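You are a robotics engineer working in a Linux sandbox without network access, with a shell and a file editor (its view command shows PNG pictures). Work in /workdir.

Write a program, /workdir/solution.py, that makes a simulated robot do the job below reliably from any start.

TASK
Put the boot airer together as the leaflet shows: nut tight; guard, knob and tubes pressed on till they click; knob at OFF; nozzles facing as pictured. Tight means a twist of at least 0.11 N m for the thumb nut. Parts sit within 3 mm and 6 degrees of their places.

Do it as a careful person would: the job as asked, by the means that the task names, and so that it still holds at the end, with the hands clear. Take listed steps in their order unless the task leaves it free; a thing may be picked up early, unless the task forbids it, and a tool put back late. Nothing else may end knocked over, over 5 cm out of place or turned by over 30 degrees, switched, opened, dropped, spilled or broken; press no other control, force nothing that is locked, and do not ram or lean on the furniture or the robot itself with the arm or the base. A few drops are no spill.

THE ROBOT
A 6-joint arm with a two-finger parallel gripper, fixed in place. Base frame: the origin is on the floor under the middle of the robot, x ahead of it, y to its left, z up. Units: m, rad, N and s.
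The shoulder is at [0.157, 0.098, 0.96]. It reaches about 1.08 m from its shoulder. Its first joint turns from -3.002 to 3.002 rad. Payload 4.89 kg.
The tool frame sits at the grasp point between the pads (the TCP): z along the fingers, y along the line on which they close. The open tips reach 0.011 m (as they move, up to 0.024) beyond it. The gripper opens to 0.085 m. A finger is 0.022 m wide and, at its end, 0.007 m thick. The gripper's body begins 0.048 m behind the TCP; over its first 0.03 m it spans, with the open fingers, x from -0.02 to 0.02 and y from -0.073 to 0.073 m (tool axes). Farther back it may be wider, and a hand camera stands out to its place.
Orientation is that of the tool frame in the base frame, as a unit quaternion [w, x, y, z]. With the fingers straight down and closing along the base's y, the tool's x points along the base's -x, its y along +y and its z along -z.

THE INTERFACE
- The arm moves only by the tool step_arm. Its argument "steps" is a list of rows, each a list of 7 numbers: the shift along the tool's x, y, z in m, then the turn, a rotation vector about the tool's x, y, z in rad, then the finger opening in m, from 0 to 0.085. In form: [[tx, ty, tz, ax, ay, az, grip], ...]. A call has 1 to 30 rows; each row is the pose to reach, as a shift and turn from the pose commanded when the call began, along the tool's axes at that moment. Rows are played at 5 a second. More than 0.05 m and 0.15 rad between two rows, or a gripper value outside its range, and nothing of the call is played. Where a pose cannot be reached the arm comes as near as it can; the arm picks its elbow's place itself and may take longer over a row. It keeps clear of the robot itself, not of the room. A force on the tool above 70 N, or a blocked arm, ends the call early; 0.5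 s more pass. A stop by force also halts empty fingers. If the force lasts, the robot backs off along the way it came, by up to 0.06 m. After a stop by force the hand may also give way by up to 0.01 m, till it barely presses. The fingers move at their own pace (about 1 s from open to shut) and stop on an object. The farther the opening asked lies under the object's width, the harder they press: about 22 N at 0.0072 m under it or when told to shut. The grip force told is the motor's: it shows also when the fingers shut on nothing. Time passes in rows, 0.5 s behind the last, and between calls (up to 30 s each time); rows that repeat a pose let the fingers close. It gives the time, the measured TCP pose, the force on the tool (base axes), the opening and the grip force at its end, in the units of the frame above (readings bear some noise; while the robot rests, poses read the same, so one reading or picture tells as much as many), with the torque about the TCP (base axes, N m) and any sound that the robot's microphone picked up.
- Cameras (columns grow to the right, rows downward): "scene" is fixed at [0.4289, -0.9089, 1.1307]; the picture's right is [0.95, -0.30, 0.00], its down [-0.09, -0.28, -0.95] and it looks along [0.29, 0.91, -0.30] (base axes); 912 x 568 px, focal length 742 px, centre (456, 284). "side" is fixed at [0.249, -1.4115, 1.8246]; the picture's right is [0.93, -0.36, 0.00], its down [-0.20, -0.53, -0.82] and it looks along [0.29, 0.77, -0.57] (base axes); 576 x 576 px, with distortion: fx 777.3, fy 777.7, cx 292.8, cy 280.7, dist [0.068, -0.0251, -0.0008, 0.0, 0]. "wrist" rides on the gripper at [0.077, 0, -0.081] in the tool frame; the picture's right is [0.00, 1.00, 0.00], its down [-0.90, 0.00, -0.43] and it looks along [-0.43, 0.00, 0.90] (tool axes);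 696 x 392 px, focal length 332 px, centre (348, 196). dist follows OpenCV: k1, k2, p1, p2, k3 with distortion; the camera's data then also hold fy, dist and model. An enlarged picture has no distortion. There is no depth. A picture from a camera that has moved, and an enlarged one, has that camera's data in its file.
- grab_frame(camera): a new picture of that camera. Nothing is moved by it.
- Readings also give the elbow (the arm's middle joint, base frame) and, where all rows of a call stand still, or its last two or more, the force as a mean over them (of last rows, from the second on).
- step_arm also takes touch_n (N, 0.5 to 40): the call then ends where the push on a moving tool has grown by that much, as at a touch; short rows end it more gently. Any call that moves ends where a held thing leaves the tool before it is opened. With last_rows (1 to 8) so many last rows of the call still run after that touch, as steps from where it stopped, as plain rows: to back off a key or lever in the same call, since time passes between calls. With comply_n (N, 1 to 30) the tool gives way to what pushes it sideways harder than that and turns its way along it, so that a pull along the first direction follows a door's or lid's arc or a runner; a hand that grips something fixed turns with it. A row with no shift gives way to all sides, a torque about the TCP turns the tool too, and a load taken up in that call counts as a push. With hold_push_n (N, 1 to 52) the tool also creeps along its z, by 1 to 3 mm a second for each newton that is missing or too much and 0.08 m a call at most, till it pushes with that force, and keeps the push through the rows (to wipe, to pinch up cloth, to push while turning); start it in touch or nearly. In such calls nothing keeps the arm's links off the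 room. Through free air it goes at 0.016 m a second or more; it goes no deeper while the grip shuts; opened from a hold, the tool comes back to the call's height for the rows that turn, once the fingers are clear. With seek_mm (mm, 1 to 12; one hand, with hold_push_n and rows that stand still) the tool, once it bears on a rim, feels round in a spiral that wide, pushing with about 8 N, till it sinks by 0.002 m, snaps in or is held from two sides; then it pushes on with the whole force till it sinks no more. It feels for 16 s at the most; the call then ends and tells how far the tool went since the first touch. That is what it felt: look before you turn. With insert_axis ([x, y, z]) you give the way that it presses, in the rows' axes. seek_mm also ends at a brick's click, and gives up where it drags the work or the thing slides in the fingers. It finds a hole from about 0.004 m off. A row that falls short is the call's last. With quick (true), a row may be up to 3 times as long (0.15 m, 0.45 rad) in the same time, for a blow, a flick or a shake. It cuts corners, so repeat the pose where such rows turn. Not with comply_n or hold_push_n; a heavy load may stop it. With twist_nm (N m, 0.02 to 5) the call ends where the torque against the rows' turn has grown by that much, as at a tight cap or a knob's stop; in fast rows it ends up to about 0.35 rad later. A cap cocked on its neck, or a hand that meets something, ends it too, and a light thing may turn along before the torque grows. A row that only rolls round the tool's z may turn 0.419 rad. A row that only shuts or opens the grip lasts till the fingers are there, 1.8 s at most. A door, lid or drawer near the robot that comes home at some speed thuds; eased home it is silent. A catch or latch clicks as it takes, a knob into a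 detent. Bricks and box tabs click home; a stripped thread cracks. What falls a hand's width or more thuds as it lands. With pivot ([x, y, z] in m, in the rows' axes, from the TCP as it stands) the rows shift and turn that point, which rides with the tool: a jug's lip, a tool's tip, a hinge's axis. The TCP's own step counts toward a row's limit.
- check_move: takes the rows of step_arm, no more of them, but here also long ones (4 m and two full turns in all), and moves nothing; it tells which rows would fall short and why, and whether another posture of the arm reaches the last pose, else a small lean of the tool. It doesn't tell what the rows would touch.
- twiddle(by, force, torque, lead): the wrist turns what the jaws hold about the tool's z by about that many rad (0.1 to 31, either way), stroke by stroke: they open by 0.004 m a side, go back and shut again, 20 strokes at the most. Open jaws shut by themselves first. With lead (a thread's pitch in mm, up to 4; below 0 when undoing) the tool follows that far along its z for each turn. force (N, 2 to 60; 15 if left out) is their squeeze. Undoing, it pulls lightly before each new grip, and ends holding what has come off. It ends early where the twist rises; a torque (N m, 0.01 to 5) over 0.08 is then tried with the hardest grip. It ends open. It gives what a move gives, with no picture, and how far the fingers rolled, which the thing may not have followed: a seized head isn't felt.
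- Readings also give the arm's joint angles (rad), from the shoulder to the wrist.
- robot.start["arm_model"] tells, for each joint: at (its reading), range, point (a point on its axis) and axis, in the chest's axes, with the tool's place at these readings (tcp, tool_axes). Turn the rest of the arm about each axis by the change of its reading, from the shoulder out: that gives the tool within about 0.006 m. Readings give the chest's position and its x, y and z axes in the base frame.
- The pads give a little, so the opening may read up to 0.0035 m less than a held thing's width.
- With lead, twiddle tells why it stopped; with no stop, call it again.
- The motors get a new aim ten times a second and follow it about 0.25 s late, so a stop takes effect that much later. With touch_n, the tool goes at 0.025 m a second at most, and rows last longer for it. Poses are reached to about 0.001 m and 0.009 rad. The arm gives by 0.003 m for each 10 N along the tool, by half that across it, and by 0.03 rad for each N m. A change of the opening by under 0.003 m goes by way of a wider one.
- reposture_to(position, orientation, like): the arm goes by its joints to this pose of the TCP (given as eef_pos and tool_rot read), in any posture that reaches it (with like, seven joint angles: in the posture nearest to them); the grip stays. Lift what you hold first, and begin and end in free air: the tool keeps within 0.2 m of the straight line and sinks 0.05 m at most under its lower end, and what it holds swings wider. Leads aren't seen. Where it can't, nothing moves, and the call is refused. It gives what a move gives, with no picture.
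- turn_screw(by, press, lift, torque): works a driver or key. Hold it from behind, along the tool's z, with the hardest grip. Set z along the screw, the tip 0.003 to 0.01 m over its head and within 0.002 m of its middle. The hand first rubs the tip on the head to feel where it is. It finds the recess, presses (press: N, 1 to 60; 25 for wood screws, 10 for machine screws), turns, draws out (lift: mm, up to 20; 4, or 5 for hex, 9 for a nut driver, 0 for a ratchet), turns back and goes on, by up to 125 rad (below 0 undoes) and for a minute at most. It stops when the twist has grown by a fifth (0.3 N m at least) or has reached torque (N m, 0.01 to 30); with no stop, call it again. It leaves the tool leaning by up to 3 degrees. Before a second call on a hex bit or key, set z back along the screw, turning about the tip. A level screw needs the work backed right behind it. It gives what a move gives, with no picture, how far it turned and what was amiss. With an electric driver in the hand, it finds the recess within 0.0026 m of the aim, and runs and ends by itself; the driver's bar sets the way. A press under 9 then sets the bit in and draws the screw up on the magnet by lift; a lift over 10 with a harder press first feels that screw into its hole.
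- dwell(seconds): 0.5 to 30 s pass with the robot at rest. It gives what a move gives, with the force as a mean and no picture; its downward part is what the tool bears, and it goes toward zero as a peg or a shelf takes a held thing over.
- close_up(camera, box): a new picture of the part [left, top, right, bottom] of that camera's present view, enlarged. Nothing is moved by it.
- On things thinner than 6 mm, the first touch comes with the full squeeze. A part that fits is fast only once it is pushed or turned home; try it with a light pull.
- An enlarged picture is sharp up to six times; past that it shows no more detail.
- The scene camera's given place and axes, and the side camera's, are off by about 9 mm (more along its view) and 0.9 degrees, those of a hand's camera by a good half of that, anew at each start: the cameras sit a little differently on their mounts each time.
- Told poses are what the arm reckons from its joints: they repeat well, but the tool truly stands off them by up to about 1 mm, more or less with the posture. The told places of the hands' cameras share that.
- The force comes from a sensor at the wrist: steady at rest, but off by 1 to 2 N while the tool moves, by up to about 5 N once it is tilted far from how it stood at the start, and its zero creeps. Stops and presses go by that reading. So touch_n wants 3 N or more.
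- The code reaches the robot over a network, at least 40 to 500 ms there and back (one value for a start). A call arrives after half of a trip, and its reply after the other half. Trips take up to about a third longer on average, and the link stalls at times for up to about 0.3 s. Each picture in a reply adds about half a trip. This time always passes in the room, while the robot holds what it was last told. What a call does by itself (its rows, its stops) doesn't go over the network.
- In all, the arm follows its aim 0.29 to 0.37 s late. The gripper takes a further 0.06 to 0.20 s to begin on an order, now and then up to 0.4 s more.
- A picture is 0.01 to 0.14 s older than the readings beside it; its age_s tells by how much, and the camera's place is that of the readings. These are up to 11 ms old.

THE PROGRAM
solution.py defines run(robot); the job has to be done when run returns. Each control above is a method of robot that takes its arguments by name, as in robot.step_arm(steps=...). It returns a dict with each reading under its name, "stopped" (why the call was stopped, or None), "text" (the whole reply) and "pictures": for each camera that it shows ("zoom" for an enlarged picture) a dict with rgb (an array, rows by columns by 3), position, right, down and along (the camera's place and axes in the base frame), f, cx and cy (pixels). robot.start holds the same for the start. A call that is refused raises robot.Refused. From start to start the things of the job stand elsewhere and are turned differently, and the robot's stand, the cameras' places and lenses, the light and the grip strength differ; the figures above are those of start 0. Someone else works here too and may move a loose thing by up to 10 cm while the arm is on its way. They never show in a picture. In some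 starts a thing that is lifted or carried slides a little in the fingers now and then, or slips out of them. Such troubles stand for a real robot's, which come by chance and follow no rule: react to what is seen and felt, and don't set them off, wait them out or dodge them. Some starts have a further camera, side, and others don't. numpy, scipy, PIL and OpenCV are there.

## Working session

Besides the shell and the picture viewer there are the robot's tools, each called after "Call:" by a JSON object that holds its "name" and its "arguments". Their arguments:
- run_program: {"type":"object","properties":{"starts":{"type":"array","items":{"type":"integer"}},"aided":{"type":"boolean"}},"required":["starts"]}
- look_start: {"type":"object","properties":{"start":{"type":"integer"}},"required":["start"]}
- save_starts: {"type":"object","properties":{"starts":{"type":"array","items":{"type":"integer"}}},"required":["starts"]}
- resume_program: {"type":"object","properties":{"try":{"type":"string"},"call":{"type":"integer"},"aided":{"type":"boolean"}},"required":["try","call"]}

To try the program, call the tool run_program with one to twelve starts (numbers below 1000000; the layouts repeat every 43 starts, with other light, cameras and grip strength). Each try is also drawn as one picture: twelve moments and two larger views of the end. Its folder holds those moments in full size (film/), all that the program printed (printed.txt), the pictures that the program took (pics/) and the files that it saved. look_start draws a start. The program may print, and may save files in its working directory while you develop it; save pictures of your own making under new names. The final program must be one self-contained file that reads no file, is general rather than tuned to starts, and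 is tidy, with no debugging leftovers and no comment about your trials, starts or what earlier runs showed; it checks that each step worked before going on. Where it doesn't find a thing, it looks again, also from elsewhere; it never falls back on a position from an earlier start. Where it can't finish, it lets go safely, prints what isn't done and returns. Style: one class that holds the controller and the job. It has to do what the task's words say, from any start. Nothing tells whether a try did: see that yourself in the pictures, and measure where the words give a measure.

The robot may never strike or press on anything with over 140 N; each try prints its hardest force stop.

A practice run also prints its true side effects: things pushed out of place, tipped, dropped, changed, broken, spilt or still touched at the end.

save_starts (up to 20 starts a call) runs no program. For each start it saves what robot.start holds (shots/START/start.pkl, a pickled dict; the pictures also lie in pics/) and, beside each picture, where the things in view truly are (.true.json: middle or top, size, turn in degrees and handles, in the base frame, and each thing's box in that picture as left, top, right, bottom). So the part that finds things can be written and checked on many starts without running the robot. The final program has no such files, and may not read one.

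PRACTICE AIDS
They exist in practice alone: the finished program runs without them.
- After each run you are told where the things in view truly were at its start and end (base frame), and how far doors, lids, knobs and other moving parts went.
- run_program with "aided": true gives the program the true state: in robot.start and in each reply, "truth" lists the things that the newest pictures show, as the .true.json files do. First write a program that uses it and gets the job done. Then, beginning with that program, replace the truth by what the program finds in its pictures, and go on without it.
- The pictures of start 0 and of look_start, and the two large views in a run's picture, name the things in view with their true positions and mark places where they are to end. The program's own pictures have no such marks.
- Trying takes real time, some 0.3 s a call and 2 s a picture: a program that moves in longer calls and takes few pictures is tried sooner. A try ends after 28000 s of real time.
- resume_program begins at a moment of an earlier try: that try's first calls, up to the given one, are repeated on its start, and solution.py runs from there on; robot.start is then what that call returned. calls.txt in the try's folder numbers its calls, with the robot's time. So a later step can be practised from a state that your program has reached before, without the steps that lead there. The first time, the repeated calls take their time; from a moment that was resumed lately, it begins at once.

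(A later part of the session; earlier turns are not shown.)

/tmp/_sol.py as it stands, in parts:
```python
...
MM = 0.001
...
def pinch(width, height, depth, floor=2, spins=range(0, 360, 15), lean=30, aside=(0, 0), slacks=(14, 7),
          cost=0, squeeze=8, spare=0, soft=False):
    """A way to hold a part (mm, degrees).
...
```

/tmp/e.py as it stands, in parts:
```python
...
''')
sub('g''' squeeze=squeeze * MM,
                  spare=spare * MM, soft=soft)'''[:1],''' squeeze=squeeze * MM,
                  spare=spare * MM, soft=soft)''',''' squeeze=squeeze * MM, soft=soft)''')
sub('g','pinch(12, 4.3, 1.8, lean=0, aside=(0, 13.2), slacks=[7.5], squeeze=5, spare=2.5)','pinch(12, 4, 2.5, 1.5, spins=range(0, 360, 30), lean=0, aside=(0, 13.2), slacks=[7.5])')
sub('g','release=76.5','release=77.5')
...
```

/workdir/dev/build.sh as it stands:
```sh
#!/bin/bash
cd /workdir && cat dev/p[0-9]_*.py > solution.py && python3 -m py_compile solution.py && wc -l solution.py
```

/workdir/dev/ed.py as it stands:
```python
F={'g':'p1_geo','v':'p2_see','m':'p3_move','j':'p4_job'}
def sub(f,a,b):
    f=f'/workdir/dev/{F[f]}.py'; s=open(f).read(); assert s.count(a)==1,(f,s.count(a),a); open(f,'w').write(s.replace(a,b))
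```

```bash
cd /workdir; cat dev/p1_geo.py
```

```text
"""Assembles the boot airer: finds each part with the hand camera, fits it and checks it."""
from functools import lru_cache
from itertools import product, takewhile

import cv2
import numpy as np
from scipy.optimize import least_squares
from scipy.spatial import ConvexHull
from scipy.spatial.transform import Rotation

MM = 0.001
DEG = np.pi / 180
X, Y, Z = np.eye(3)


class Record:
    """A plain bundle of named values."""

    def __init__(self, **values):
        vars(self).update(values)


# ---------------------------------------------------------------------- poses

def shift(*xyz):
    pose = np.eye(4)
    pose[:3, 3] = np.ravel(xyz)
    return pose


def turn(rotvec):
    pose = np.eye(4)
    pose[:3, :3] = cv2.Rodrigues(np.asarray(rotvec, float))[0]
    return pose


def inv(pose):
    return np.linalg.inv(pose)


def apply(pose, points):
    return np.asarray(points) @ pose[:3, :3].T + pose[:3, 3]


def rotvec(pose):
    return Rotation.from_matrix(pose[:3, :3]).as_rotvec()


def about(point, vector):
    return shift(point) @ turn(vector) @ shift(-np.asarray(point))


def norm(vector):
    return np.linalg.norm(vector, axis=-1)


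def unit(vector):
    return vector / (norm(vector)[..., None] + 1e-12)


def angle(a, b):
    return np.arctan2(norm(np.cross(a, b)), np.dot(a, b))


def swing(a, b):
    """The shortest turn that takes direction a to direction b."""
    return unit(np.cross(a, b)) * angle(a, b)


def line(start, end, step=0.045, turn_step=0.13):
    """Evenly spaced poses from just after start up to end."""
    way, spin = end[:3, 3] - start[:3, 3], rotvec(inv(start) @ end)
    count = int(max(norm(way) / step, norm(spin) / turn_step)) + 1
    return [shift(way * t) @ start @ turn(spin * t) for t in np.arange(1, count + 1) / count]


def wrap(value, period=2 * np.pi):
    return (value + period / 2) % period - period / 2


def ramp(value, zero, one):
    return np.clip((value - zero) / (one - zero), 0, 1)


DOWN = turn(Y * np.pi)


# --------------------------------------------- convex solids (arguments in mm)

def circle(radius, z, count=48, at=(0, 0)):
    a = np.arange(count) * 2 * np.pi / count
    return np.c_[at[0] + radius * np.cos(a), at[1] + radius * np.sin(a), np.full(count, z)] * MM


def bounded(points, planes):
    return Record(points=points, planes=planes, bounds=np.array([points.min(0), points.max(0)]))


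def solid(points):
    """A convex body: its corners and its largest faces."""
    hull = ConvexHull(points)
    a, b, c = points[hull.simplices].transpose(1, 0, 2)
    planes, face = np.unique(hull.equations.round(6), axis=0, return_inverse=True)
    area = np.bincount(face.ravel(), norm(np.cross(b - a, c - a)))
    return bounded(points[hull.vertices], planes[np.argsort(-area)[:50]])


def drum(*profile, at=(0, 0)):
    return solid(np.vstack([circle(radius, z, at=at) for radius, z in profile]))


def box(xs, ys, zs, pose=np.eye(4)):
    return solid(apply(pose, np.array(list(product(xs, ys, zs))) * MM))


def slab(outline, half, rounding):
    """An (x, z) outline drawn out along y and swollen by its edge radius."""
    ball = np.vstack([circle(rounding * np.cos(a), rounding * np.sin(a), 16)
                      for a in np.linspace(-90, 90, 7) * DEG])[:, [0, 2, 1]]
    core = np.array([(x, y, z) for x, z in outline for y in (-half, half)]) * MM
    return solid((core[:, None] + ball).reshape(-1, 3))


def moved(pose, bodies):
    return [bounded(apply(pose, body.points), body.planes @ inv(pose)) for body in bodies]


def skin(bodies, step, margin):
    """Small balls (x, y, z, radius) spread over the bodies' faces."""
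    points = []
    for body in bodies:
        for corners in body.points[ConvexHull(body.points).simplices]:
            n = int(norm(corners - np.roll(corners, 1, 0)).max() / (step * MM)) + 1
            points += [np.array([(i, j, n - i - j) for i in range(n + 1)
                                 for j in range(n + 1 - i)]) @ corners / n]
    points = np.vstack([body.points for body in bodies] + points)
    points = points[np.unique((points / (step * MM)).round(), axis=0, return_index=True)[1]]
    return np.c_[points, np.full(len(points), margin * MM)]


def gap(balls, bodies, enough=0.03):
    """The least distance from the balls to the bodies, counted up to enough."""
    low, high = balls[:, :3] - balls[:, 3:], balls[:, :3] + balls[:, 3:]
    bounds = np.array([body.bounds for body in bodies])
    apart = np.maximum(bounds[:, 0] - high.max(0), low.min(0) - bounds[:, 1]).max(1)
    for i in np.flatnonzero(apart < enough):
        near = balls[np.maximum(bounds[i, 0] - high, low - bounds[i, 1]).max(1) < enough]
        if len(near):
            planes = bodies[i].planes
            distance = (near[:, :3] @ planes[:, :3].T + planes[:, 3]).max(1) - near[:, 3]
            enough = min(enough, distance.min())
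    return enough


def crossing(bodies, eye, points, grow=0.0):
    """Where the sight line to each point enters each body (1 at the point, inf for a miss)."""
    planes = np.vstack([body.planes for body in bodies]).astype(np.float32)
    first = np.cumsum([0] + [len(body.planes) for body in bodies[:-1]])
    slope = (points - eye).astype(np.float32) @ planes[:, :3].T + 1e-12
    t = (grow - planes[:, :3] @ eye - planes[:, 3]).astype(np.float32) / slope
    enter = np.maximum.reduceat(np.where(slope < 0, t, 0), first, axis=1)
    leave = np.minimum.reduceat(np.where(slope > 0, t, np.inf), first, axis=1)
    return np.where(enter < leave, enter, np.inf)


# ------- marks: rows of (point, direction toward the brighter side, face normal)

def rim(radius, z, bright, count=32):
    """A circular edge on a top face; bright is +1 if it is lighter outside, else -1."""
    return np.c_[circle(radius, z, count), bright * unit(circle(1, 0, count)), np.tile(Z, (count, 1))]


def stripe(centre, along, across, length, width, bright, count=3):
    """The outline of a printed bar on the face whose normal is along x across."""
    sides = [(along * length * u + across * s * width / 2, across * s)
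             for u in np.linspace(-0.36, 0.36, count) for s in (-1, 1)]
    ends = [(along * s * length / 2, along * s) for s in (-1, 1)]
    return np.array([np.r_[(centre + spot) * MM, out * bright, np.cross(along, across)]
                     for spot, out in sides + ends])


# ---------------------------------------------------------------------- parts

RED, BLUE, ORANGE, BRASS, GREY, BLACK, WHITE = range(7)
HUES = {RED: ((-25, -15, 11, 16), 0.3), BLUE: ((185, 200, 240, 255), 0.22),
        ORANGE: ((10, 15, 26.5, 29), 0.35), BRASS: ((35, 38, 60, 75), 0.42)}
SHADES = {GREY: (-1, 0, 0.7, 0.85), BLACK: (-1, 0, 0.36, 0.48), WHITE: (0.55, 0.7, 9, 10)}


def kind(name, colours, bodies, marks, period=0, reversible=False, lying=()):
    """A sort of part. period: the turn (degrees) after which it looks the same, 0 if round."""
    points = np.vstack([body.points for body in bodies])
    height = points[:, 2].max()
    rests = [turn(X * tilt * DEG) @ shift(0, 0, -height / 2) for tilt in (0, *lying)]
    rests = [shift(0, 0, -apply(rest, points)[:, 2].min()) @ rest for rest in rests]
    marks = np.vstack(marks)
    if reversible:
        marks = np.vstack([marks, marks * np.tile([1, -1, -1], 3) + np.eye(9)[2] * height])
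    cloud = np.random.default_rng(0).uniform(points.min(0) - 0.01, points.max(0) + 0.01, (6000, 3))
    depth = np.min([(cloud @ body.planes[:, :3].T + body.planes[:, 3]).max(1) for body in bodies], 0)
    inside, outside = (cloud[np.abs(depth - middle) < 0.003][:100] for middle in (-0.003, 0.007))
    return Record(name=name, colours=colours, bodies=bodies, marks=marks, points=points,
                  inside=inside, outside=outside, skin=skin(bodies, 6, 0),
                  height=height, middle=Z * height / 2, size=norm(points - Z * height / 2).max(),
                  period=period * DEG, reversible=reversible, rests=rests)


def tube(name, length):
    return kind(name, [GREY], [drum((15.4, 0), (16, 0.6), (16, length - 0.6), (15.4, length))],
                [rim(13.1, length, 1, 48)], reversible=True, lying=[90])


STUB = [drum((11, 0), (12.4, 1.5), (12.4, 18)), drum((17.3, 18), (17.3, 26), (15.5, 28))]
FAN = kind("fan wheel", [BLUE],
           [drum((10, 0), (10, 18))]
           + [box((9, 23.7), (-0.7, 0.7), (-5.2, 5.2),
                  turn(Z * k * 45 * DEG) @ shift(0, 0, 6 * MM) @ turn(X * 30 * DEG))
              for k in range(8)],
           [rim(9.7, 18, -1), rim(5.5, 18, 1)], period=45)
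NUT = kind("thumb nut", [BRASS], [drum((12, 0), (12, 11))],
           [rim(11.8, 11, -1), rim(5.3, 11, 1)], reversible=True, lying=[90])
GUARD = kind("fan guard", [GREY], [drum((30, 0), (30, 50))],
             [rim(26.9, 50, 1, 48)], lying=[90])
FILTER = kind("air filter", [WHITE, BLACK], [drum((25, 0), (26, 1), (26, 15), (25, 16))],
              [rim(23, 16.2, -1, 48)])
KNOB = kind("timer knob", [BLACK], [drum((17, 0), (17, 16), (15, 18))],
            [rim(15, 18, -1), stripe((8.6, 0, 18.4), X, Y, 13.2, 3.3, -1, 9)], period=360)
SEAL = kind("seal ring", [RED], [drum((18.5, 0), (19.5, 1), (19.5, 5), (18.5, 6))],
            [rim(18.5, 6, -1), rim(14, 6, 1)], reversible=True, lying=[90, 60, -60, 30, -30])
SHORT, LONG = tube("short tube", 80), tube("long tube", 125)
COLLAR = kind("drip collar", [BLUE], [drum((27, 0), (29.3, 2), (29.4, 13)), drum((20, 0), (20, 16))],
              [rim(26.8, 13, 1), rim(20, 16, -1), rim(17.3, 16, 1)])
BOOT = kind("boot nozzle", [ORANGE],
            STUB + [slab([(12.6, 31), (12.6, 47), (11.5, 51), (8.5, 54), (4.5, 55), (-42.6, 55),
                          (-42.6, 47.5), (-40.5, 44.5), (-15.5, 31)], 12, 3)],
            [stripe((x, 0, 58.2), Y, -X, 18, 2.6, 1) for x in (-16, -23, -30, -37)],
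            period=360, lying=[94, -94])
MITTEN = kind("mitten nozzle", [ORANGE],
              STUB + [slab([(s * x, z) for s in (-1, 1) for x, z in
                            [(14, 31), (21.8, 48), (22.2, 52), (20.1, 63), (18, 69.5), (13.5, 73.5),
                             (9, 75)]], 6, 3)],
              [stripe((x, s * 9.2, 55), Z, s * X, 26, 2.4, 1) for x in (-12, -4, 4, 12) for s in (-1, 1)],
              period=180, lying=[99])
LEAFLET = kind("leaflet", [WHITE], [box((0, 3), (-210, 210), (0, 297), turn(Y * 30 * DEG))],
               [np.zeros((0, 9))], period=360)
STOCK = [(GUARD, 1), (LONG, 2), (SHORT, 2), (BOOT, 2), (MITTEN, 2), (COLLAR, 2), (FILTER, 1),
         (FAN, 1), (SEAL, 4), (KNOB, 1), (NUT, 1)]

# The heater base: x toward its back, y to its left, z up from the work board (mm).
DECK = 54
MOTOR, SPINDLE = (-40, 40), (-46, -52)
MITTEN_SPIGOTS, BOOT_SPIGOTS = [(-20, 128), (-20, -128)], [(50, 62), (50, -62)]
SPIGOTS = MITTEN_SPIGOTS + BOOT_SPIGOTS
HOLES = np.array([(*at, 78) for at in SPIGOTS]) * MM
HEATER = ([box((-90, 90), (-160, 160), (0, DECK)), drum((27, DECK), (27, 60), at=MOTOR),
           drum((4, 60), (4, 86), at=MOTOR), drum((3, DECK), (3, 66), at=SPINDLE)]
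          + [drum((12.5, DECK), (12.5, 78), at=at) for at in SPIGOTS])

# The work board that carries the base, with its stands and holders, and the bench under it.
BENCH = -10
SEAL_STANDS = [drum((16, 0), (16, 8), at=(-212, y)) for y in (-310, -235, 235, 310)]
BOARD = ([box((-260, 110), (-450, 450), (BENCH, 0))] + SEAL_STANDS
         + [drum((19, 0), (19, 16), at=(-88, y)) for y in (-320, -235, 235, 320)]
         + [drum((12.5, 0), (12.5, 16), at=(38, y)) for y in (-310, -235, 235, 310)])
PATCHES = [(-170, y) for y in (0, 60, -60, 120, -120)] + list(product((-160, -20), (-390, 390)))
LEAFLET_STAND = [solid(np.vstack([LEAFLET.points, LEAFLET.points * [1, 1, 0]])),
                 box((0, 160), (-235, 235), (-6, -2))]
LEAFLET_ZONE = [slab([(135, 0), (330, 0), (275, 250), (330, 250)], 330, 5)]
BENCH_TOP = [box((-285, 600), (-590, 620), (-60, BENCH))]
WALL_AND_SHELF = [box((-900, 600), (620, 700), (-700, 900)), box((122, 600), (-600, 620), (592, 1200))]

# The space over the board that is searched for parts.
CELL, CORNER, GRID = 0.004, np.array([-0.31, -0.6, -0.01]), (165, 304, 35)

# Camera stops over the board: (eye, target, roll of the hand in degrees).
CALIBRATION = [(eye, (0, 0, 0.07), yaw) for eye, yaw in
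               [((-0.05, 0.24, 0.36), -80), ((-0.06, -0.02, 0.40), -80), ((0.02, 0, 0.36), 0),
                ((-0.06, 0.02, 0.40), 80), ((-0.05, -0.24, 0.36), 80)]]
SURVEY = ([((-0.08, y, 0.41), (0.09, 0.95 * y, 0), 0) for y in np.linspace(-0.48, 0.48, 5)]
          + [((-0.28, y, 0.40), (-0.13, 0.95 * y, 0), 0) for y in np.linspace(0.48, -0.48, 5)])


# ---------------------------------------------------------- the leaflet's steps

def pinch(width, height, depth, floor=2, spins=range(0, 360, 15), lean=30, aside=(0, 0), slacks=(14, 7),
          cost=0, squeeze=8, spare=0, soft=False):
    """A way to hold a part (mm, degrees).

    The pads meet it at this height and the tips reach depth farther, but never under floor.
    spins: the hand's turns about the part's axis. lean: its greatest lean off that axis.
    slacks, squeeze: how much wider than the part the fingers come in, and how much narrower they shut.
    spare: if given, the tips feel for the ground and stay this far over it. soft: the part squashes.
    """
    return Record(width=width * MM, height=height, depth=depth, floor=floor, spins=spins, aside=aside,
                  leans=range(-lean, lean + 1, 10), slacks=slacks, cost=cost, squeeze=squeeze * MM,
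                  spare=spare * MM, soft=soft)


BY_THE_WALL = pinch(12, 4.3, 1.8, lean=0, aside=(0, 13.2), slacks=[7.5], squeeze=5, spare=2.5)
BY_THE_FLANGE = pinch(34.5, 18, 8, -20, spins=[90, 270], lean=130, cost=16)
PINCHES = {
    FAN: [pinch(47, 7, 4.5, spins=range(0, 360, 45)), pinch(19.5, 16, 3.5, 12.5, lean=0, cost=6)],
    NUT: [pinch(23.5, 7, 5, lean=20)],
    GUARD: [pinch(59.5, 38, 10, lean=130)],
    KNOB: [pinch(33.5, 10, 7, spins=np.arange(11.25, 360, 22.5), lean=40)],
    FILTER: [pinch(52, 12, 3.3, 8.7, lean=20)],
    SEAL: [BY_THE_WALL,
           *(pinch(39, 3, depth, -20, lean=90, cost=3 - depth, squeeze=13, soft=True) for depth in (3, 1.7, 0.5))],
    SHORT: [pinch(32, 64 - 16 * n, 8, lean=130, cost=1.6 * n) for n in range(3)],
    LONG: [pinch(32, 109 - 16 * n, 8, lean=130, cost=1.6 * n) for n in range(4)],
    COLLAR: [pinch(58, 8, 5.5)],
    MITTEN: [pinch(18, 60, 10, spins=[0, 180], lean=50),
             pinch(50.5, 51, 7, spins=[90, 270], lean=130, cost=4), BY_THE_FLANGE],
    BOOT: [*(pinch(30, 47, 8, spins=[90 - 90 * s], lean=50, aside=(-5 * s, 0)) for s in (1, -1)),
           *(pinch(61, 47, 7, spins=[90 * s], lean=130, aside=(0, 15 * s), cost=4) for s in (1, -1)),
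           BY_THE_FLANGE]}


def step(kind, spots, seat, mouth, release=None, yaws=None, clicks=False):
    """Parts of a kind go on at the spots.

    Heights of a part's underside (mm): where it sits, where it first meets its mate, and where the
    hand lets it go. yaws: the ways that it may face (degrees), if that matters.
    """
    return Record(kind=kind, spots=spots, seat=seat * MM, mouth=mouth * MM, hover=(max(mouth, 78) + 14) * MM,
                  release=(release or seat) * MM, yaws=yaws, clicks=clicks)


PITCH, TIGHT = 1.25 * MM, 0.16
AWKWARD = 16
HANGING = [(Z * 18.5, apply(turn(Z * a * DEG), X * 28)) for a in range(0, 360, 45)]
SPIRAL = [apply(turn(Z * 2.4 * n), -X * np.sqrt(n) * 0.65 * MM) for n in range(18)]
STEPS = [step(FAN, [MOTOR], 60, 86),
         step(NUT, [MOTOR], 78, 86, release=84),
         step(GUARD, [MOTOR], DECK, 86, clicks=True),
         step(KNOB, [SPINDLE], DECK, 66, yaws=[0], clicks=True),
         step(FILTER, [MOTOR], 97, 104),
         step(SEAL, SPIGOTS, DECK, 78, release=76.5),
         step(SHORT, MITTEN_SPIGOTS, 60, 78, clicks=True),
         step(LONG, BOOT_SPIGOTS, 60, 78, clicks=True),
         step(COLLAR, BOOT_SPIGOTS, 60, 185, release=124),
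         step(MITTEN, MITTEN_SPIGOTS, 122, 140, yaws=[90, 270]),
         step(BOOT, BOOT_SPIGOTS, 167, 185, yaws=[0])]


# --------------------------------------------------------------- hand and arm

CAMERA = shift(0.077, 0, -0.0807) @ turn(Y * -25.5 * DEG) @ turn(Z * 90 * DEG)
OPEN, HOVER = 0.085, 0.045
HOME = np.array([0.5, 0.1, 1.12])


def tip(opening):
    """How far the finger tips reach beyond the TCP."""
    return np.sqrt(0.0567 ** 2 - (opening / 2 - 0.0054) ** 2) - 0.0319


@lru_cache(maxsize=None)
def hand(opening_mm):
    """The hand's solids in the tool frame; the first four are the fingers."""
    y, z = opening_mm / 2, tip(opening_mm * MM) / MM

    def pair(half, outline):
        return [solid(np.array([(x, s * a, b) for x in (-half, half) for a, b in outline]) * MM)
                for s in (-1, 1)]

    return (pair(11, [(y, z), (y + 7, z), (y, z - 38), (y + 7, z - 38)])
            + pair(8, [(y + 7, z - 5), (y + 14, z - 10), (y + 14, z - 40), (y, z - 40)])
            + pair(14, [(y, z - 38), (y + 14, z - 36), (y + 31, z - 43), (y + 33, z - 52),
                        (68, -76), (63, -98), (10, -98), (y, z - 52)])
            + pair(20, [(y, z - 42), (y + 12, z - 42), (y + 12, z - 54), (20, -80), (6, -70)])
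            + [box((-16, 16), (-30, 30), (-48, -105)), drum((39, -98), (39, -160)),
               box((-57, -30), (-20, 20), (-84, -126)), box((30, 80), (-8, 8), (-102, -128)),
               box((-14, 14), (-13, 13), (-35, -2), CAMERA)])


@lru_cache(maxsize=None)
def hand_skin(opening_mm):
    solids = hand(opening_mm)
    return np.vstack([skin(solids[:4], 3.5, 1), skin(solids[4:9], 8, 3), skin(solids[9:], 12, 8)])


SHOULDER = np.array([0.06, 0, 0.96])
UPPER_ARM, FOREARM, SIDESTEP, WRIST_LINK, HAND_LENGTH = 0.425, 0.392, 0.134, 0.1, 0.242


def posture(pose):
    """Swing, upper arm and forearm slopes, and the hand's pitch, cant and roll; None if out of reach."""
    wrist = apply(pose, -Z * HAND_LENGTH) - SHOULDER
    if norm(wrist[:2]) < 0.27:
        return None
    heading = np.arctan2(wrist[1], wrist[0]) - np.arcsin(SIDESTEP / norm(wrist[:2]))
    back = turn(-Z * heading)
    m = back @ pose @ DOWN
    pitch, cant, roll = np.arctan2(m[0, 2], m[2, 2]), -np.arcsin(m[1, 2]), np.arctan2(m[1, 0], m[1, 1])
    out, _, up = apply(back, wrist) - apply(turn(Y * pitch), X * WRIST_LINK)
    cosine = (out ** 2 + up ** 2 - UPPER_ARM ** 2 - FOREARM ** 2) / (2 * UPPER_ARM * FOREARM)
    if not -0.92 < cosine < 0.97 or abs(cant) > 72 * DEG or abs(roll) > 2.92:
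        return None
    bend = np.arccos(cosine)
    upper = np.arctan2(out, up) - np.arctan2(FOREARM * np.sin(bend), UPPER_ARM + FOREARM * cosine)
    if not -1.05 < upper + bend - pitch < 4.6:
        return None
    return np.array([heading, upper, upper + bend, pitch, cant, roll])


def stance(angles):
    """The tool's pose at a posture, and balls that cover the forearm and wrist."""
    heading, upper, fore, pitch, cant, roll = angles
    root = shift(SHOULDER) @ turn(Z * heading)
    elbow = apply(turn(Y * upper), Z * UPPER_ARM)
    first = elbow + apply(turn(Y * fore), Z * FOREARM)
    second = first + Y * SIDESTEP
    wrist = shift(second) @ turn(Y * pitch) @ shift(X * WRIST_LINK) @ turn(X * cant) @ turn(Z * roll) @ DOWN
    chain = [(elbow, first, 14, 0.05), (first - Y * 0.02, second - Y * 0.04, 5, 0.05),
             (1.2 * second - 0.2 * wrist[:3, 3], wrist[:3, 3], 5, 0.05),
             (wrist[:3, 3], apply(wrist, Z * 0.07), 4, 0.05)]
    balls = np.vstack([np.c_[apply(root, np.linspace(a, b, n)), np.full(n, r)] for a, b, n, r in chain])
    return root @ wrist @ shift(Z * HAND_LENGTH), balls


class Setback(Exception):
    """A step did not work out; it may be tried again."""
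```

```bash
cd /workdir; python3 - <<'EOF'
s=open('/tmp/e.py').read()
a=s.index("sub('g''' squeeze"); b=s.index("sub('g','pinch(12, 4.3")
s=s[:a]+"sub('g',''' squeeze=squeeze * MM,\n                  spare=spare * MM, soft=soft)''',''' squeeze=squeeze * MM, soft=soft)''')\n"+s[b:]
open('/tmp/e.py','w').write(s)
EOF
cp -r dev/p?_*.py /tmp/; python3 /tmp/e.py; bash dev/build.sh; cat dev/p4_job.py
```

```text
1565 solution.py

    # ------------------------------------------------------------- knowing the bench

    def __init__(self, robot):
        self.robot, self.sounds, self.bias = robot, "", np.zeros(6)
        self.shots = 0  #DEV
        self.note(robot.start)
        self.opening, self.load = OPEN, None
        self.mount, self.cast, self.white = np.eye(4), np.ones(3, np.float32), 210.0
        self.lens = self.as_view(robot.start["pictures"]["wrist"], self.width)
        self.base = self.board = None
        self.parts, self.leaflet = [], []
        self.doubt, self.chance = 0, np.random.default_rng(0)

    def log(self, *words):  #DEV
        with open("log.txt", "a") as f:  #DEV
            print(f"{self.now['clock']:.0f} #{self.shots}", *words, file=f)  #DEV
  #DEV
    def tell(self, pose, frame):  #DEV
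        d = inv(frame) @ pose  #DEV
        return "[" + " ".join(f"{v:.1f}" for v in d[:3, 3] / MM) + " | " + " ".join(f"{v:.1f}" for v in rotvec(d) / DEG) + "]"  #DEV
  #DEV
    def keep(self, tag, kind, before, pose, quality, views):  #DEV
        import pickle  #DEV
        with open("fits.pkl", "ab") as f:  #DEV
            pickle.dump(dict(tag=tag, kind=kind.name, before=before, pose=pose, quality=quality, views=[v.number for v in views], width=self.width, tool=self.tool, base=self.base, board=self.board, mount=self.mount, cast=self.cast, white=self.white, bias=self.bias, leaflet=[b.points for b in self.leaflet], parts=[(p.kind.name, p.pose, p.seat) for p in self.parts]), f)  #DEV
  #DEV
    def floors(self):
        """The solids that parts rest on, which the fingers may come close to."""
        return moved(self.board, BOARD[:1] + SEAL_STANDS + BENCH_TOP) + moved(self.base, HEATER)

    def clutter(self, but=None):
        """All other solids, save the part in the hand and the one given."""
        return (moved(self.board, BOARD[5:] + WALL_AND_SHELF) + self.leaflet
                + [body for part in self.parts if part is not but and part is not self.load
                   for body in moved(part.pose, part.kind.bodies)])

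    def obstacles(self, but=None):
        return self.floors() + self.clutter(but)

    def find_base(self):
        for y, pitch in [(0.1, 12), (0.3, 12), (-0.15, 12), (0.1, -5), (0.1, 25)]:
            self.glide(shift(HOME[0], y, HOME[2]) @ turn(Y * -pitch * DEG) @ DOWN)
            view = self.look()
            self.base = self.board = self.spot_base(view)
            if self.base is not None:
                return view
        raise Setback("the heater base was not found")

    def tour(self, stops):
        """Pictures from the camera stops; after a setback the stops are shifted a little."""
        self.opening = OPEN
        offset = min(self.doubt, 3) * self.chance.uniform(-0.02, 0.02, 3) * [1, 1, 0]
        return [self.look() for eye, target, yaw in stops
                if self.gaze(apply(self.board, eye + offset), apply(self.board, target), yaw)]

    def get_bearings(self):
        """Finds the base, calibrates the hand camera on it and finds the parts."""
        views = [self.find_base()]
        self.leaflet = moved(self.board, LEAFLET_ZONE)
        for self.doubt in range(3):
            views += self.tour(CALIBRATION)
            if self.solve_mount(views):
                break
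        else:
            raise Setback("the hand camera could not be calibrated")
        self.board, self.doubt = self.base, 0
        overview = self.tour(SURVEY)
        self.solve_mount(views + overview)
        self.board = self.base
        self.learn_cast(views + overview)
        leaflet = self.find_leaflet(overview[:5])
        if leaflet is not None:
            self.leaflet = moved(leaflet, LEAFLET_STAND)
        self.find_parts(views + overview)
        self.log("base", self.tell(self.base, np.eye(4)), "mount", self.tell(self.mount, np.eye(4)), leaflet is not None)  #DEV

    # -------------------------------------------------------------- handling parts

    def close_look(self, kind, pose, margin=0.008):
        middle = apply(pose, kind.middle)
        points = apply(pose, kind.points)
        return self.look(points + unit(points - middle) * margin)

    def refit(self, part, start, views, nudges, spread, axes=np.eye(4)):
        """Fits a part near a pose, trying nudged starts as long as the fit is poor."""
        kind, middle = part.kind, apply(start, part.kind.middle)
        hiders = self.in_the_way(self.obstacles(part), views, middle, kind.size + 0.01)
        best = start, 0.0
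        for nudge in [(0 * Z, 0 * Z), *nudges]:
            pose, quality = self.fit(kind, nudged(kind, start, *nudge), views, hiders, 5, spread, axes)
            if kind is KNOB:
                pose = self.aim_knob(pose, views)
            pose, quality = self.fit(kind, pose, views, hiders, 2.5, spread, axes)
            if quality > best[1] + 0.03:
                best = pose, quality
            if best[1] > 0.75:
                break
        return best

    def inspect(self, part, views):
        """Measures a loose part in close views; tells whether it is about where it was thought to be."""
        nudges = [(0 * Z, s * 25 * axis) for axis in (X, Y) for s in (-1, 1)]
        nudges += [(s * 7 * axis, 0 * Z) for axis in (X, Y) for s in (-1, 1)]
        pose, quality = self.refit(part, part.pose, views, nudges, (8, 8, 3, 10, 10, 20))
        self.log("  inspect", round(quality, 2), self.tell(pose, part.pose), self.tell(pose, self.board)); self.keep("inspect", part.kind, part.pose, pose, quality, views)  #DEV
        if quality < 0.45 or self.refit(part, pose, views[-1:], [], (1,) * 6)[1] < 0.3:
            raise Setback(f"the {part.kind.name} is not where it was")
        before, part.pose = part.pose, self.settled(part.kind, pose)
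        return norm(apply(part.pose, part.kind.points) - apply(before, part.kind.points)).max() < 3 * MM

    def pick(self, plan, planner):
        """Looks closely at a part, plans anew if need be, and grips it. Gives the plan that was used."""
        part, views = plan.part, []
        for _ in range(5):
            self.log("plan", part.kind.name, round(plan.cost, 1), plan.info, plan.goal if len(plan.goal) == 2 else "aside")  #DEV
            part.pose, self.opening = plan.frame, plan.opening
            near = part.pose @ plan.grasp @ shift(-Z * HOVER)
            lookouts = [] if views else [near @ shift(0, side, -0.085) for side in (0.07, -0.07, 0)]
            stop = next((far for far in lookouts if self.is_clear(line(near, far, 0.02)) and self.route(far)), near)
            self.travel(stop)
            views.append(self.close_look(part.kind, part.pose))
            if self.inspect(part, views):
                plan.frame = part.pose
                if stop is near:
                    self.take(plan)
                    return plan
            elif (plan := planner()) is None:
                break
        raise Setback(f"no way was found to take the {part.kind.name}")

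    def take(self, plan):
        part, style = plan.part, plan.style
        grasp = part.pose @ plan.grasp
        close = grasp @ shift(-Z * 0.03)
        self.glide(close)
        if self.glide(grasp, 0.005, touch_n=5) and norm(self.tool[:3, 3] - grasp[:3, 3]) > 2.5 * MM:
            self.glide(close)
            raise Setback(f"the fingers met something at the {part.kind.name}")
        self.grip(style.width - style.squeeze)
        self.log("  grip", self.tell(self.tool, grasp), self.width, self.now["grip_force"], self.now["contact_force"])  #DEV
        if not style.soft and abs(self.width - style.width) > 4.5 * MM:
            self.grip(plan.opening)
            self.glide(close)
            raise Setback(f"the {part.kind.name} was missed")
        self.load, part.hold, part.plan, self.sounds = part, inv(plan.grasp), plan, ""

    def holding(self):
        return bool(self.load) and (self.load.plan.style.soft or self.width > self.opening + 1.5 * MM)

    def lift(self):
        """Lifts the gripped part with a light pull; tells whether it came up."""
        above = shift(Z * 0.03) @ self.tool
        for pull in (6, 25 if self.load.kind is SEAL else 6):
            stopped = self.glide(above, 0.005, touch_n=pull)
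            if not self.holding():
                raise Setback(f"the {self.load.kind.name} slipped from the fingers")
            if not stopped:
                return True
        return False

    def check_hold(self):
        """Measures how the part sits in the fingers; gives how far it has slid."""
        part = self.load
        if not self.holding():
            raise Setback(f"the {part.kind.name} slipped from the fingers")
        start = self.tool @ part.hold
        view = self.close_look(part.kind, start, 0.012)
        across, along = self.tool[:3, 1], start[:3, 2]
        axes = np.eye(4)
        axes[:3, :3] = np.c_[unit(np.cross(across, along)), across, along]
        nudges = [(way * size, 0 * Z) for way in (along, axes[:3, 0]) for size in (-7, 7)]
        nudges += [(0 * Z, across * s * 14) for s in (-1, 1)] + [(-14 * Z, 0 * Z)]
        pose, quality = self.refit(part, start, [view], nudges, (5, 1.5, 5, 2, 6, 10), axes)
        self.log("  hold", round(quality, 2), self.tell(pose @ inv(part.hold), self.tool), self.width); self.keep("hold", part.kind, start, pose, quality, [view])  #DEV
        if quality < 0.4:
            return 0.0
        part.hold = inv(self.tool) @ pose
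        return norm(pose[:3, 3] - start[:3, 3])

    def let_go(self):
        part, self.load = self.load, None
        part.pose = self.tool @ part.hold
        self.grip(part.plan.opening)
        self.glide(self.tool @ shift(-Z * HOVER), 0.02)

    def set_down(self, place):
        """Stands the held part at a pose on the bench."""
        self.travel(shift(Z * 0.03) @ place @ inv(self.load.hold))
        if not self.load.plan.style.soft:
            self.check_hold()
        self.glide(shift(-Z * 3 * MM) @ place @ inv(self.load.hold), 0.003, touch_n=4)
        self.let_go()

    def move_aside(self, part, suits):
        """Moves a part to a clear patch that suits; tells whether there was one."""
        for place in self.free_places(part):
            plan = self.plan_moving(part, place)
            if plan and suits(place):
                carry = place @ inv(part.pose)
                plan = self.pick(plan, lambda: self.plan_moving(part, carry @ part.pose))
                if not self.lift():
                    raise Setback(f"the {part.kind.name} is stuck")
                self.set_down(plan.goal)
                return True
        return False

    def make_reachable(self, part, step, spots):
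        """Lays an awkward part where it can be taken well, or else moves a neighbour away."""
        def suits(place):
            before, part.pose = part.pose, place
            plan = self.plan_fitting(part, step, spots, AWKWARD - 1)
            part.pose = before
            return plan is not None

        if self.move_aside(part, suits):
            return True
        middle = apply(part.pose, part.kind.middle)
        neighbours = sorted((other for other in self.parts if other is not part and not other.seat),
                            key=lambda other: norm(other.pose[:3, 3] - middle) - other.kind.height)
        return any(self.move_aside(other, lambda place: norm(place[:3, 3] - middle) > 0.13)
                   for other in neighbours[:2] if norm(other.pose[:3, 3] - middle) < 0.13)

    # ---------------------------------------------------------------- fitting parts

    def height(self):
        """How high the held part's underside is over the board."""
        return (inv(self.base) @ self.tool @ self.load.hold)[2, 3]

    def lower(self, height, force, pace=0.003):
        """Lowers the held part straight down to a height or till it pushes with the force."""
        stopped = self.glide(shift(self.base[:3, 2] * (height - self.height())) @ self.tool, pace, touch_n=force)
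        self.log("  lower", force, stopped, self.tell(self.tool @ self.load.hold, self.base), self.width)  #DEV

    def insert(self, step, spot, yaw):
        """Brings the held part over its mate and feels it in, down to where it is let go."""
        def over(offset, height):
            return shift(offset) @ self.seat_pose(spot, yaw, height) @ inv(self.load.hold)

        self.travel(over(0 * Z, step.hover))
        depth = step.release - (0 if step.kind is COLLAR else 4 * MM)
        for offset in SPIRAL:
            if self.check_hold() > 3 * MM:
                self.glide(over(offset, step.hover))
                self.check_hold()
            if posture(over(offset, step.release)) is None:
                break
            self.settle(over(offset, step.mouth + 4 * MM))
            self.lower(depth, 5)
            if "snap" in self.sounds or self.height() < step.release + 3 * MM:
                return
            if self.height() < step.mouth - 6 * MM:
                self.lower(depth, 12)
                return
            self.glide(over(offset, step.hover))
        raise Setback(f"the {step.kind.name} would not go on")

    def press_home(self):
        """Presses the held part on till it clicks; without a click, a light pull has to show it fast."""
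        for force in (10, 18, 26, 35):
            if "snap" in self.sounds:
                return
            self.lower(self.height() - 0.004 - force * 0.0003, force, 0.002)
        if "snap" not in self.sounds and self.lift():
            raise Setback(f"the {self.load.kind.name} did not click")

    def start_nut(self):
        """Starts the held nut on its thread."""
        axis = self.seat_pose(MOTOR, 0, 0)[:3, 3]
        stroke = [shift(-Z * PITCH * spin / 2 / np.pi) @ about(axis, -Z * spin) @ self.tool
                  for spin in np.arange(1, 20) * 0.135]
        self.play(list(takewhile(lambda pose: posture(pose) is not None, stroke)))

    def tighten(self, nut):
        """Runs the nut down its thread till the twist reaches the torque."""
        height = np.clip((inv(self.base) @ nut.pose)[2, 3], 0.078, 0.086)
        grasp = self.seat_pose(MOTOR, 0, height) @ self.grasp_pose(PINCHES[NUT][0], 0, 0)
        self.opening = 0.036
        self.travel(grasp @ shift(-Z * HOVER))
        self.glide(grasp, 0.02)
        for _ in range(6):
            self.note(self.robot.twiddle(by=31, force=15, torque=TIGHT, lead=PITCH / MM))
            self.log("  twiddled", self.tell(self.tool, self.base), self.now["stopped"], self.now.get("fingers rolled"))  #DEV
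            if tight := "torque asked" in str(self.now["stopped"]):
                break
        self.glide(self.tool @ shift(-Z * HOVER))
        if not tight:
            raise Setback("the thumb nut did not come tight")

    def clings(self, seal):
        """Tells whether a seal that was let go still hangs on the finger that was inside it."""
        start = self.tool @ shift(-Y * 3.5 * MM) @ seal.hold
        view = self.close_look(SEAL, start, 0.012)
        nudges = [(0 * Z, s * 18 * self.tool[:3, n]) for n in (0, 1) for s in (-1, 1)]
        pose, quality = self.refit(seal, start, [view], nudges, (3, 4, 3, 12, 12, 10))
        self.log("  clings", round(quality, 2), self.tell(pose, start)); self.keep("clings", SEAL, start, pose, quality, [view])  #DEV
        return quality > 0.45 and norm(pose[:3, 3] - start[:3, 3]) < 0.012

    def shed(self, seal, spot):
        """Wipes a clinging seal off against a bare spigot, so that it comes to lie on the deck."""
        def cost(pose):
            x, y, _ = np.abs(apply(inv(self.base) @ pose, -Y * 0.022)) / MM
            return (self.crowding([pose, pose @ shift(-Y * 0.012)], self.cargo(self.opening, seal),
                                  self.floors(), self.clutter(seal))
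                    + max(0, x - 70, y - 140) + angle(pose[:3, 1], Y))

        start = min((self.seat_pose(spot, yaw, (DECK + 2) * MM) @ shift(Y * 0.042)
                     @ self.grasp_pose(BY_THE_WALL, 0, 0) for yaw in range(15, 360, 30)), key=cost)
        for stroke in (0.011, 0.013, 0.012):
            self.travel(start @ shift(-Z * HOVER))
            self.glide(start, 0.005, touch_n=5)
            self.glide(self.tool @ shift(-Y * stroke), 0.002, touch_n=12)
            self.glide(self.tool @ shift(-Z * HOVER), 0.02)
            if not self.clings(seal):
                break

    def unhook(self, seal, spot):
        """Frees a seal that rides on its spigot's rim: one finger levels it, the other centres it."""
        high = (inv(self.base) @ seal.pose)[:2, 2] * -np.sign(seal.pose[2, 2])
        frame = self.seat_pose(spot, np.arctan2(-high[0], high[1]) / DEG, 0)
        crest = max(apply(inv(frame) @ seal.pose, SEAL.points), key=lambda point: point[2])[1] / MM
        first = min(crest - 1.5, 11)

        def pose(out, height, flip):
            return (frame @ shift(0, out * MM, height * MM) @ turn(X * 14 * DEG)
                    @ shift(0, -self.opening / 2, tip(self.opening)) @ turn(Z * flip) @ DOWN)

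        self.opening = 0.042
        balls, others = self.cargo(self.opening), self.clutter(seal)
        flips = [flip for flip in (0, np.pi) if self.leeway(pose(first, 85, flip), balls, others) > 0]
        if flips:
            flip = min(flips, key=lambda flip: angle(pose(0, 0, flip)[:3, 1], Y))
            self.travel(pose(first, 104, flip))
            for self.opening, out, height in ((0.042, first + 2, 84.7), (0.036, 15.8, 84.7), (0.036, 15.8, 81)):
                self.glide(pose(out, height, flip), 0.002, touch_n=4)
                self.log("  unhook", self.tell(self.tool, pose(out, height, flip))); self.close_look(SEAL, seal.pose, .02)  #DEV
            self.glide(pose(out, 104, flip))

    def push_down(self, seal, spot):
        """Presses a hanging seal level with its spigot's top, then strokes it down to the deck."""
        def pose(spin, height):
            return self.seat_pose(spot, spin, height + tip(0.024)) @ DOWN

        def cost(spin):
            return (self.crowding([pose(spin, 0.064), pose(spin, 0.1)], self.cargo(0.03), self.floors(),
                                  self.clutter(seal))
                    + 30 * abs(pose(spin, 0)[:3, 0] @ seal.pose[:3, 2]) + abs(spin) / 90)

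        if apply(inv(self.base) @ seal.pose, SEAL.points)[:, 2].max() > 0.082:
            self.unhook(seal, spot)
        spin = min(range(-150, 151, 15), key=cost)
        self.opening = 0.019
        self.travel(pose(spin, 0.1))
        for opening, depth in ((0.019, 0.076), (0.0275, 0.061)):
            self.grip(opening)
            self.glide(pose(spin, depth), 0.003, touch_n=6)
            self.log("  pushed", self.tell(self.tool, pose(spin, 0)))  #DEV
            on_the_rim = self.tool[2, 3] > pose(spin, 0.082)[2, 3]
            self.glide(pose(spin, 0.092))
            if on_the_rim:
                break
        self.glide(pose(spin, 0.12))

    def is_seated(self, part, step, spot):
        """Looks at a part on a spot, in doubt also from the sides; tells whether it sits right."""
        kind, views = part.kind, []
        yaw = rotvec(inv(self.base) @ part.pose)[2] / DEG
        yaw = min(step.yaws or [yaw], key=lambda right: abs(wrap(right - yaw, 360)))
        seat = self.seat_pose(spot, yaw, step.seat)
        middle = apply(seat, kind.middle)
        nudges = [((part.pose - seat)[:3, 3] / MM, rotvec(part.pose @ inv(seat)) / DEG)]
        nudges += [(Z * up, 0 * Z) for up in (6, 12, 18, 24)] + HANGING * (kind is SEAL)
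        for side in (0, 1, -1):
            if side:
                self.opening = OPEN
                self.gaze(middle + (-0.09, 0.06 * side, 0.21), middle)
            views.append(self.close_look(kind, seat, 0.016))
            pose, quality = self.refit(part, seat, views, nudges, (1 + 4 * abs(side),) * 2 + (8, 4, 4, 20))
            self.log("  seated", round(quality, 2), self.tell(pose, seat)); self.keep("seated", kind, seat, pose, quality, views)  #DEV
            error = inv(seat) @ pose
            if (quality > 0.55 and norm(error[:2, 3]) < 2.5 * MM and -4 * MM < error[2, 3] < 2.2 * MM
                    and angle(error[:3, 2], Z) < 4.5 * DEG
                    and (not step.yaws or abs(rotvec(error)[2]) < 3.5 * DEG)):
                part.pose = seat
                return True
        if quality < 0.55:
            raise Setback(f"the {kind.name} is not on its seat")
        part.pose = pose
        return False

    def spot_under(self, part, step):
        """The free spot that a part is on, if any."""
        where = apply(inv(self.base) @ part.pose, part.kind.middle)[:2] / MM
        return next((spot for spot in self.free_spots(step) if norm(where - spot) < 7), None)

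    def confirm(self, part, step):
        """Counts a part on a spot as fitted if it sits right; a seal is helped down if need be."""
        for remedies_left in (3, 2, 1, 0):
            spot = self.spot_under(part, step)
            if spot and self.is_seated(part, step, spot):
                part.seat = spot
                return True
            if not (remedies_left and part.kind is SEAL and self.spot_under(part, step)):
                return False
            self.push_down(part, spot)

    def fit_next(self, step):
        """Fits one more part of a step, the most awkward first, or makes it easier to take."""
        spots = self.free_spots(step)
        parts = [part for part in self.parts if part.kind is step.kind and not part.seat]
        if not parts:
            raise Setback(f"a {step.kind.name} was not found")
        astray = [part for part in parts if (inv(self.base) @ part.pose)[2, 3] > 0.045]
        if astray and not step.clicks and step.kind is not NUT and self.confirm(astray[0], step):
            return
        parts = astray or parts
        plans = [plan for plan in (self.plan_fitting(part, step, spots, AWKWARD) for part in parts) if plan]
        if not plans and self.make_reachable(parts[0], step, spots):
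            return
        plan = max(plans, key=lambda plan: plan.cost) if plans else self.plan_fitting(parts[0], step, spots)
        if plan is None:
            raise Setback(f"the {step.kind.name} cannot be taken")
        part = plan.part
        spot, yaw = self.pick(plan, lambda: self.plan_fitting(part, step, spots)).goal
        if self.lift():
            self.insert(step, spot, yaw)
            if step.clicks:
                self.press_home()
            if part.kind is NUT:
                self.start_nut()
        elif not self.spot_under(part, step):
            raise Setback(f"the {step.kind.name} is stuck")
        elif part.kind is KNOB:
            self.glide(self.seat_pose(spot, yaw, self.height()) @ inv(part.hold), twist_nm=0.1)
        self.let_go()
        if part.kind is NUT:
            self.tighten(part)
        if part.kind is SEAL and self.clings(part):
            self.shed(part, spot)
            raise Setback("the seal ring clung to a finger")
        self.confirm(part, step)

    def recover(self):
        """Frees the hand after a setback: what it holds goes back to where it came from."""
        if self.load:
            self.grip(self.opening)
        if not self.holding():
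            self.load = None
        elif self.height() > 0.09 or self.lift():
            self.set_down(self.load.pose)
        else:
            self.let_go()

    def free_spots(self, step):
        taken = [part.seat for part in self.parts if part.kind is step.kind]
        return [spot for spot in step.spots if spot not in taken]

    def do_step(self, step):
        self.doubt, fresh = 0, True
        for _ in range(3 * len(step.spots) + 6):
            try:
                if not fresh:
                    self.recover()
                    self.find_parts(self.tour(SURVEY))
                self.fit_next(step)
                fresh = True
            except (Setback, self.robot.Refused) as setback:
                print(f"Trying again: {setback}.")
                self.log("SETBACK", setback)  #DEV
                self.doubt, fresh = self.doubt + 1, False
                if self.now["clock"] > 1700: break  #DEV
            if not self.free_spots(step):
                return
        raise Setback(f"the {step.kind.name} could not be fitted")

    def withdraw(self):
        """Leaves the hand empty and clear of everything."""
        for _ in range(3):
            try:
                self.recover()
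                self.travel(shift(HOME) @ DOWN)
                return
            except (Setback, self.robot.Refused) as setback:
                print(f"While withdrawing: {setback}.")

    def work(self):
        try:
            self.get_bearings()
            import os  #DEV
            if os.path.exists("/workdir/dev/hook.py"): exec(open("/workdir/dev/hook.py").read(), globals()); hook(self)  #DEV
            for step in STEPS:
                self.do_step(step)
        except (Setback, self.robot.Refused) as setback:
            print(f"Stopped: {setback}.")
        if self.base is not None:
            self.withdraw()
        missing = [f"{len(self.free_spots(step))} {step.kind.name}" for step in STEPS if self.free_spots(step)]
        print("Not fitted: " + ", ".join(missing) + "." if missing else "The boot airer is assembled.")


def run(robot):
    Assembler(robot).work()
```

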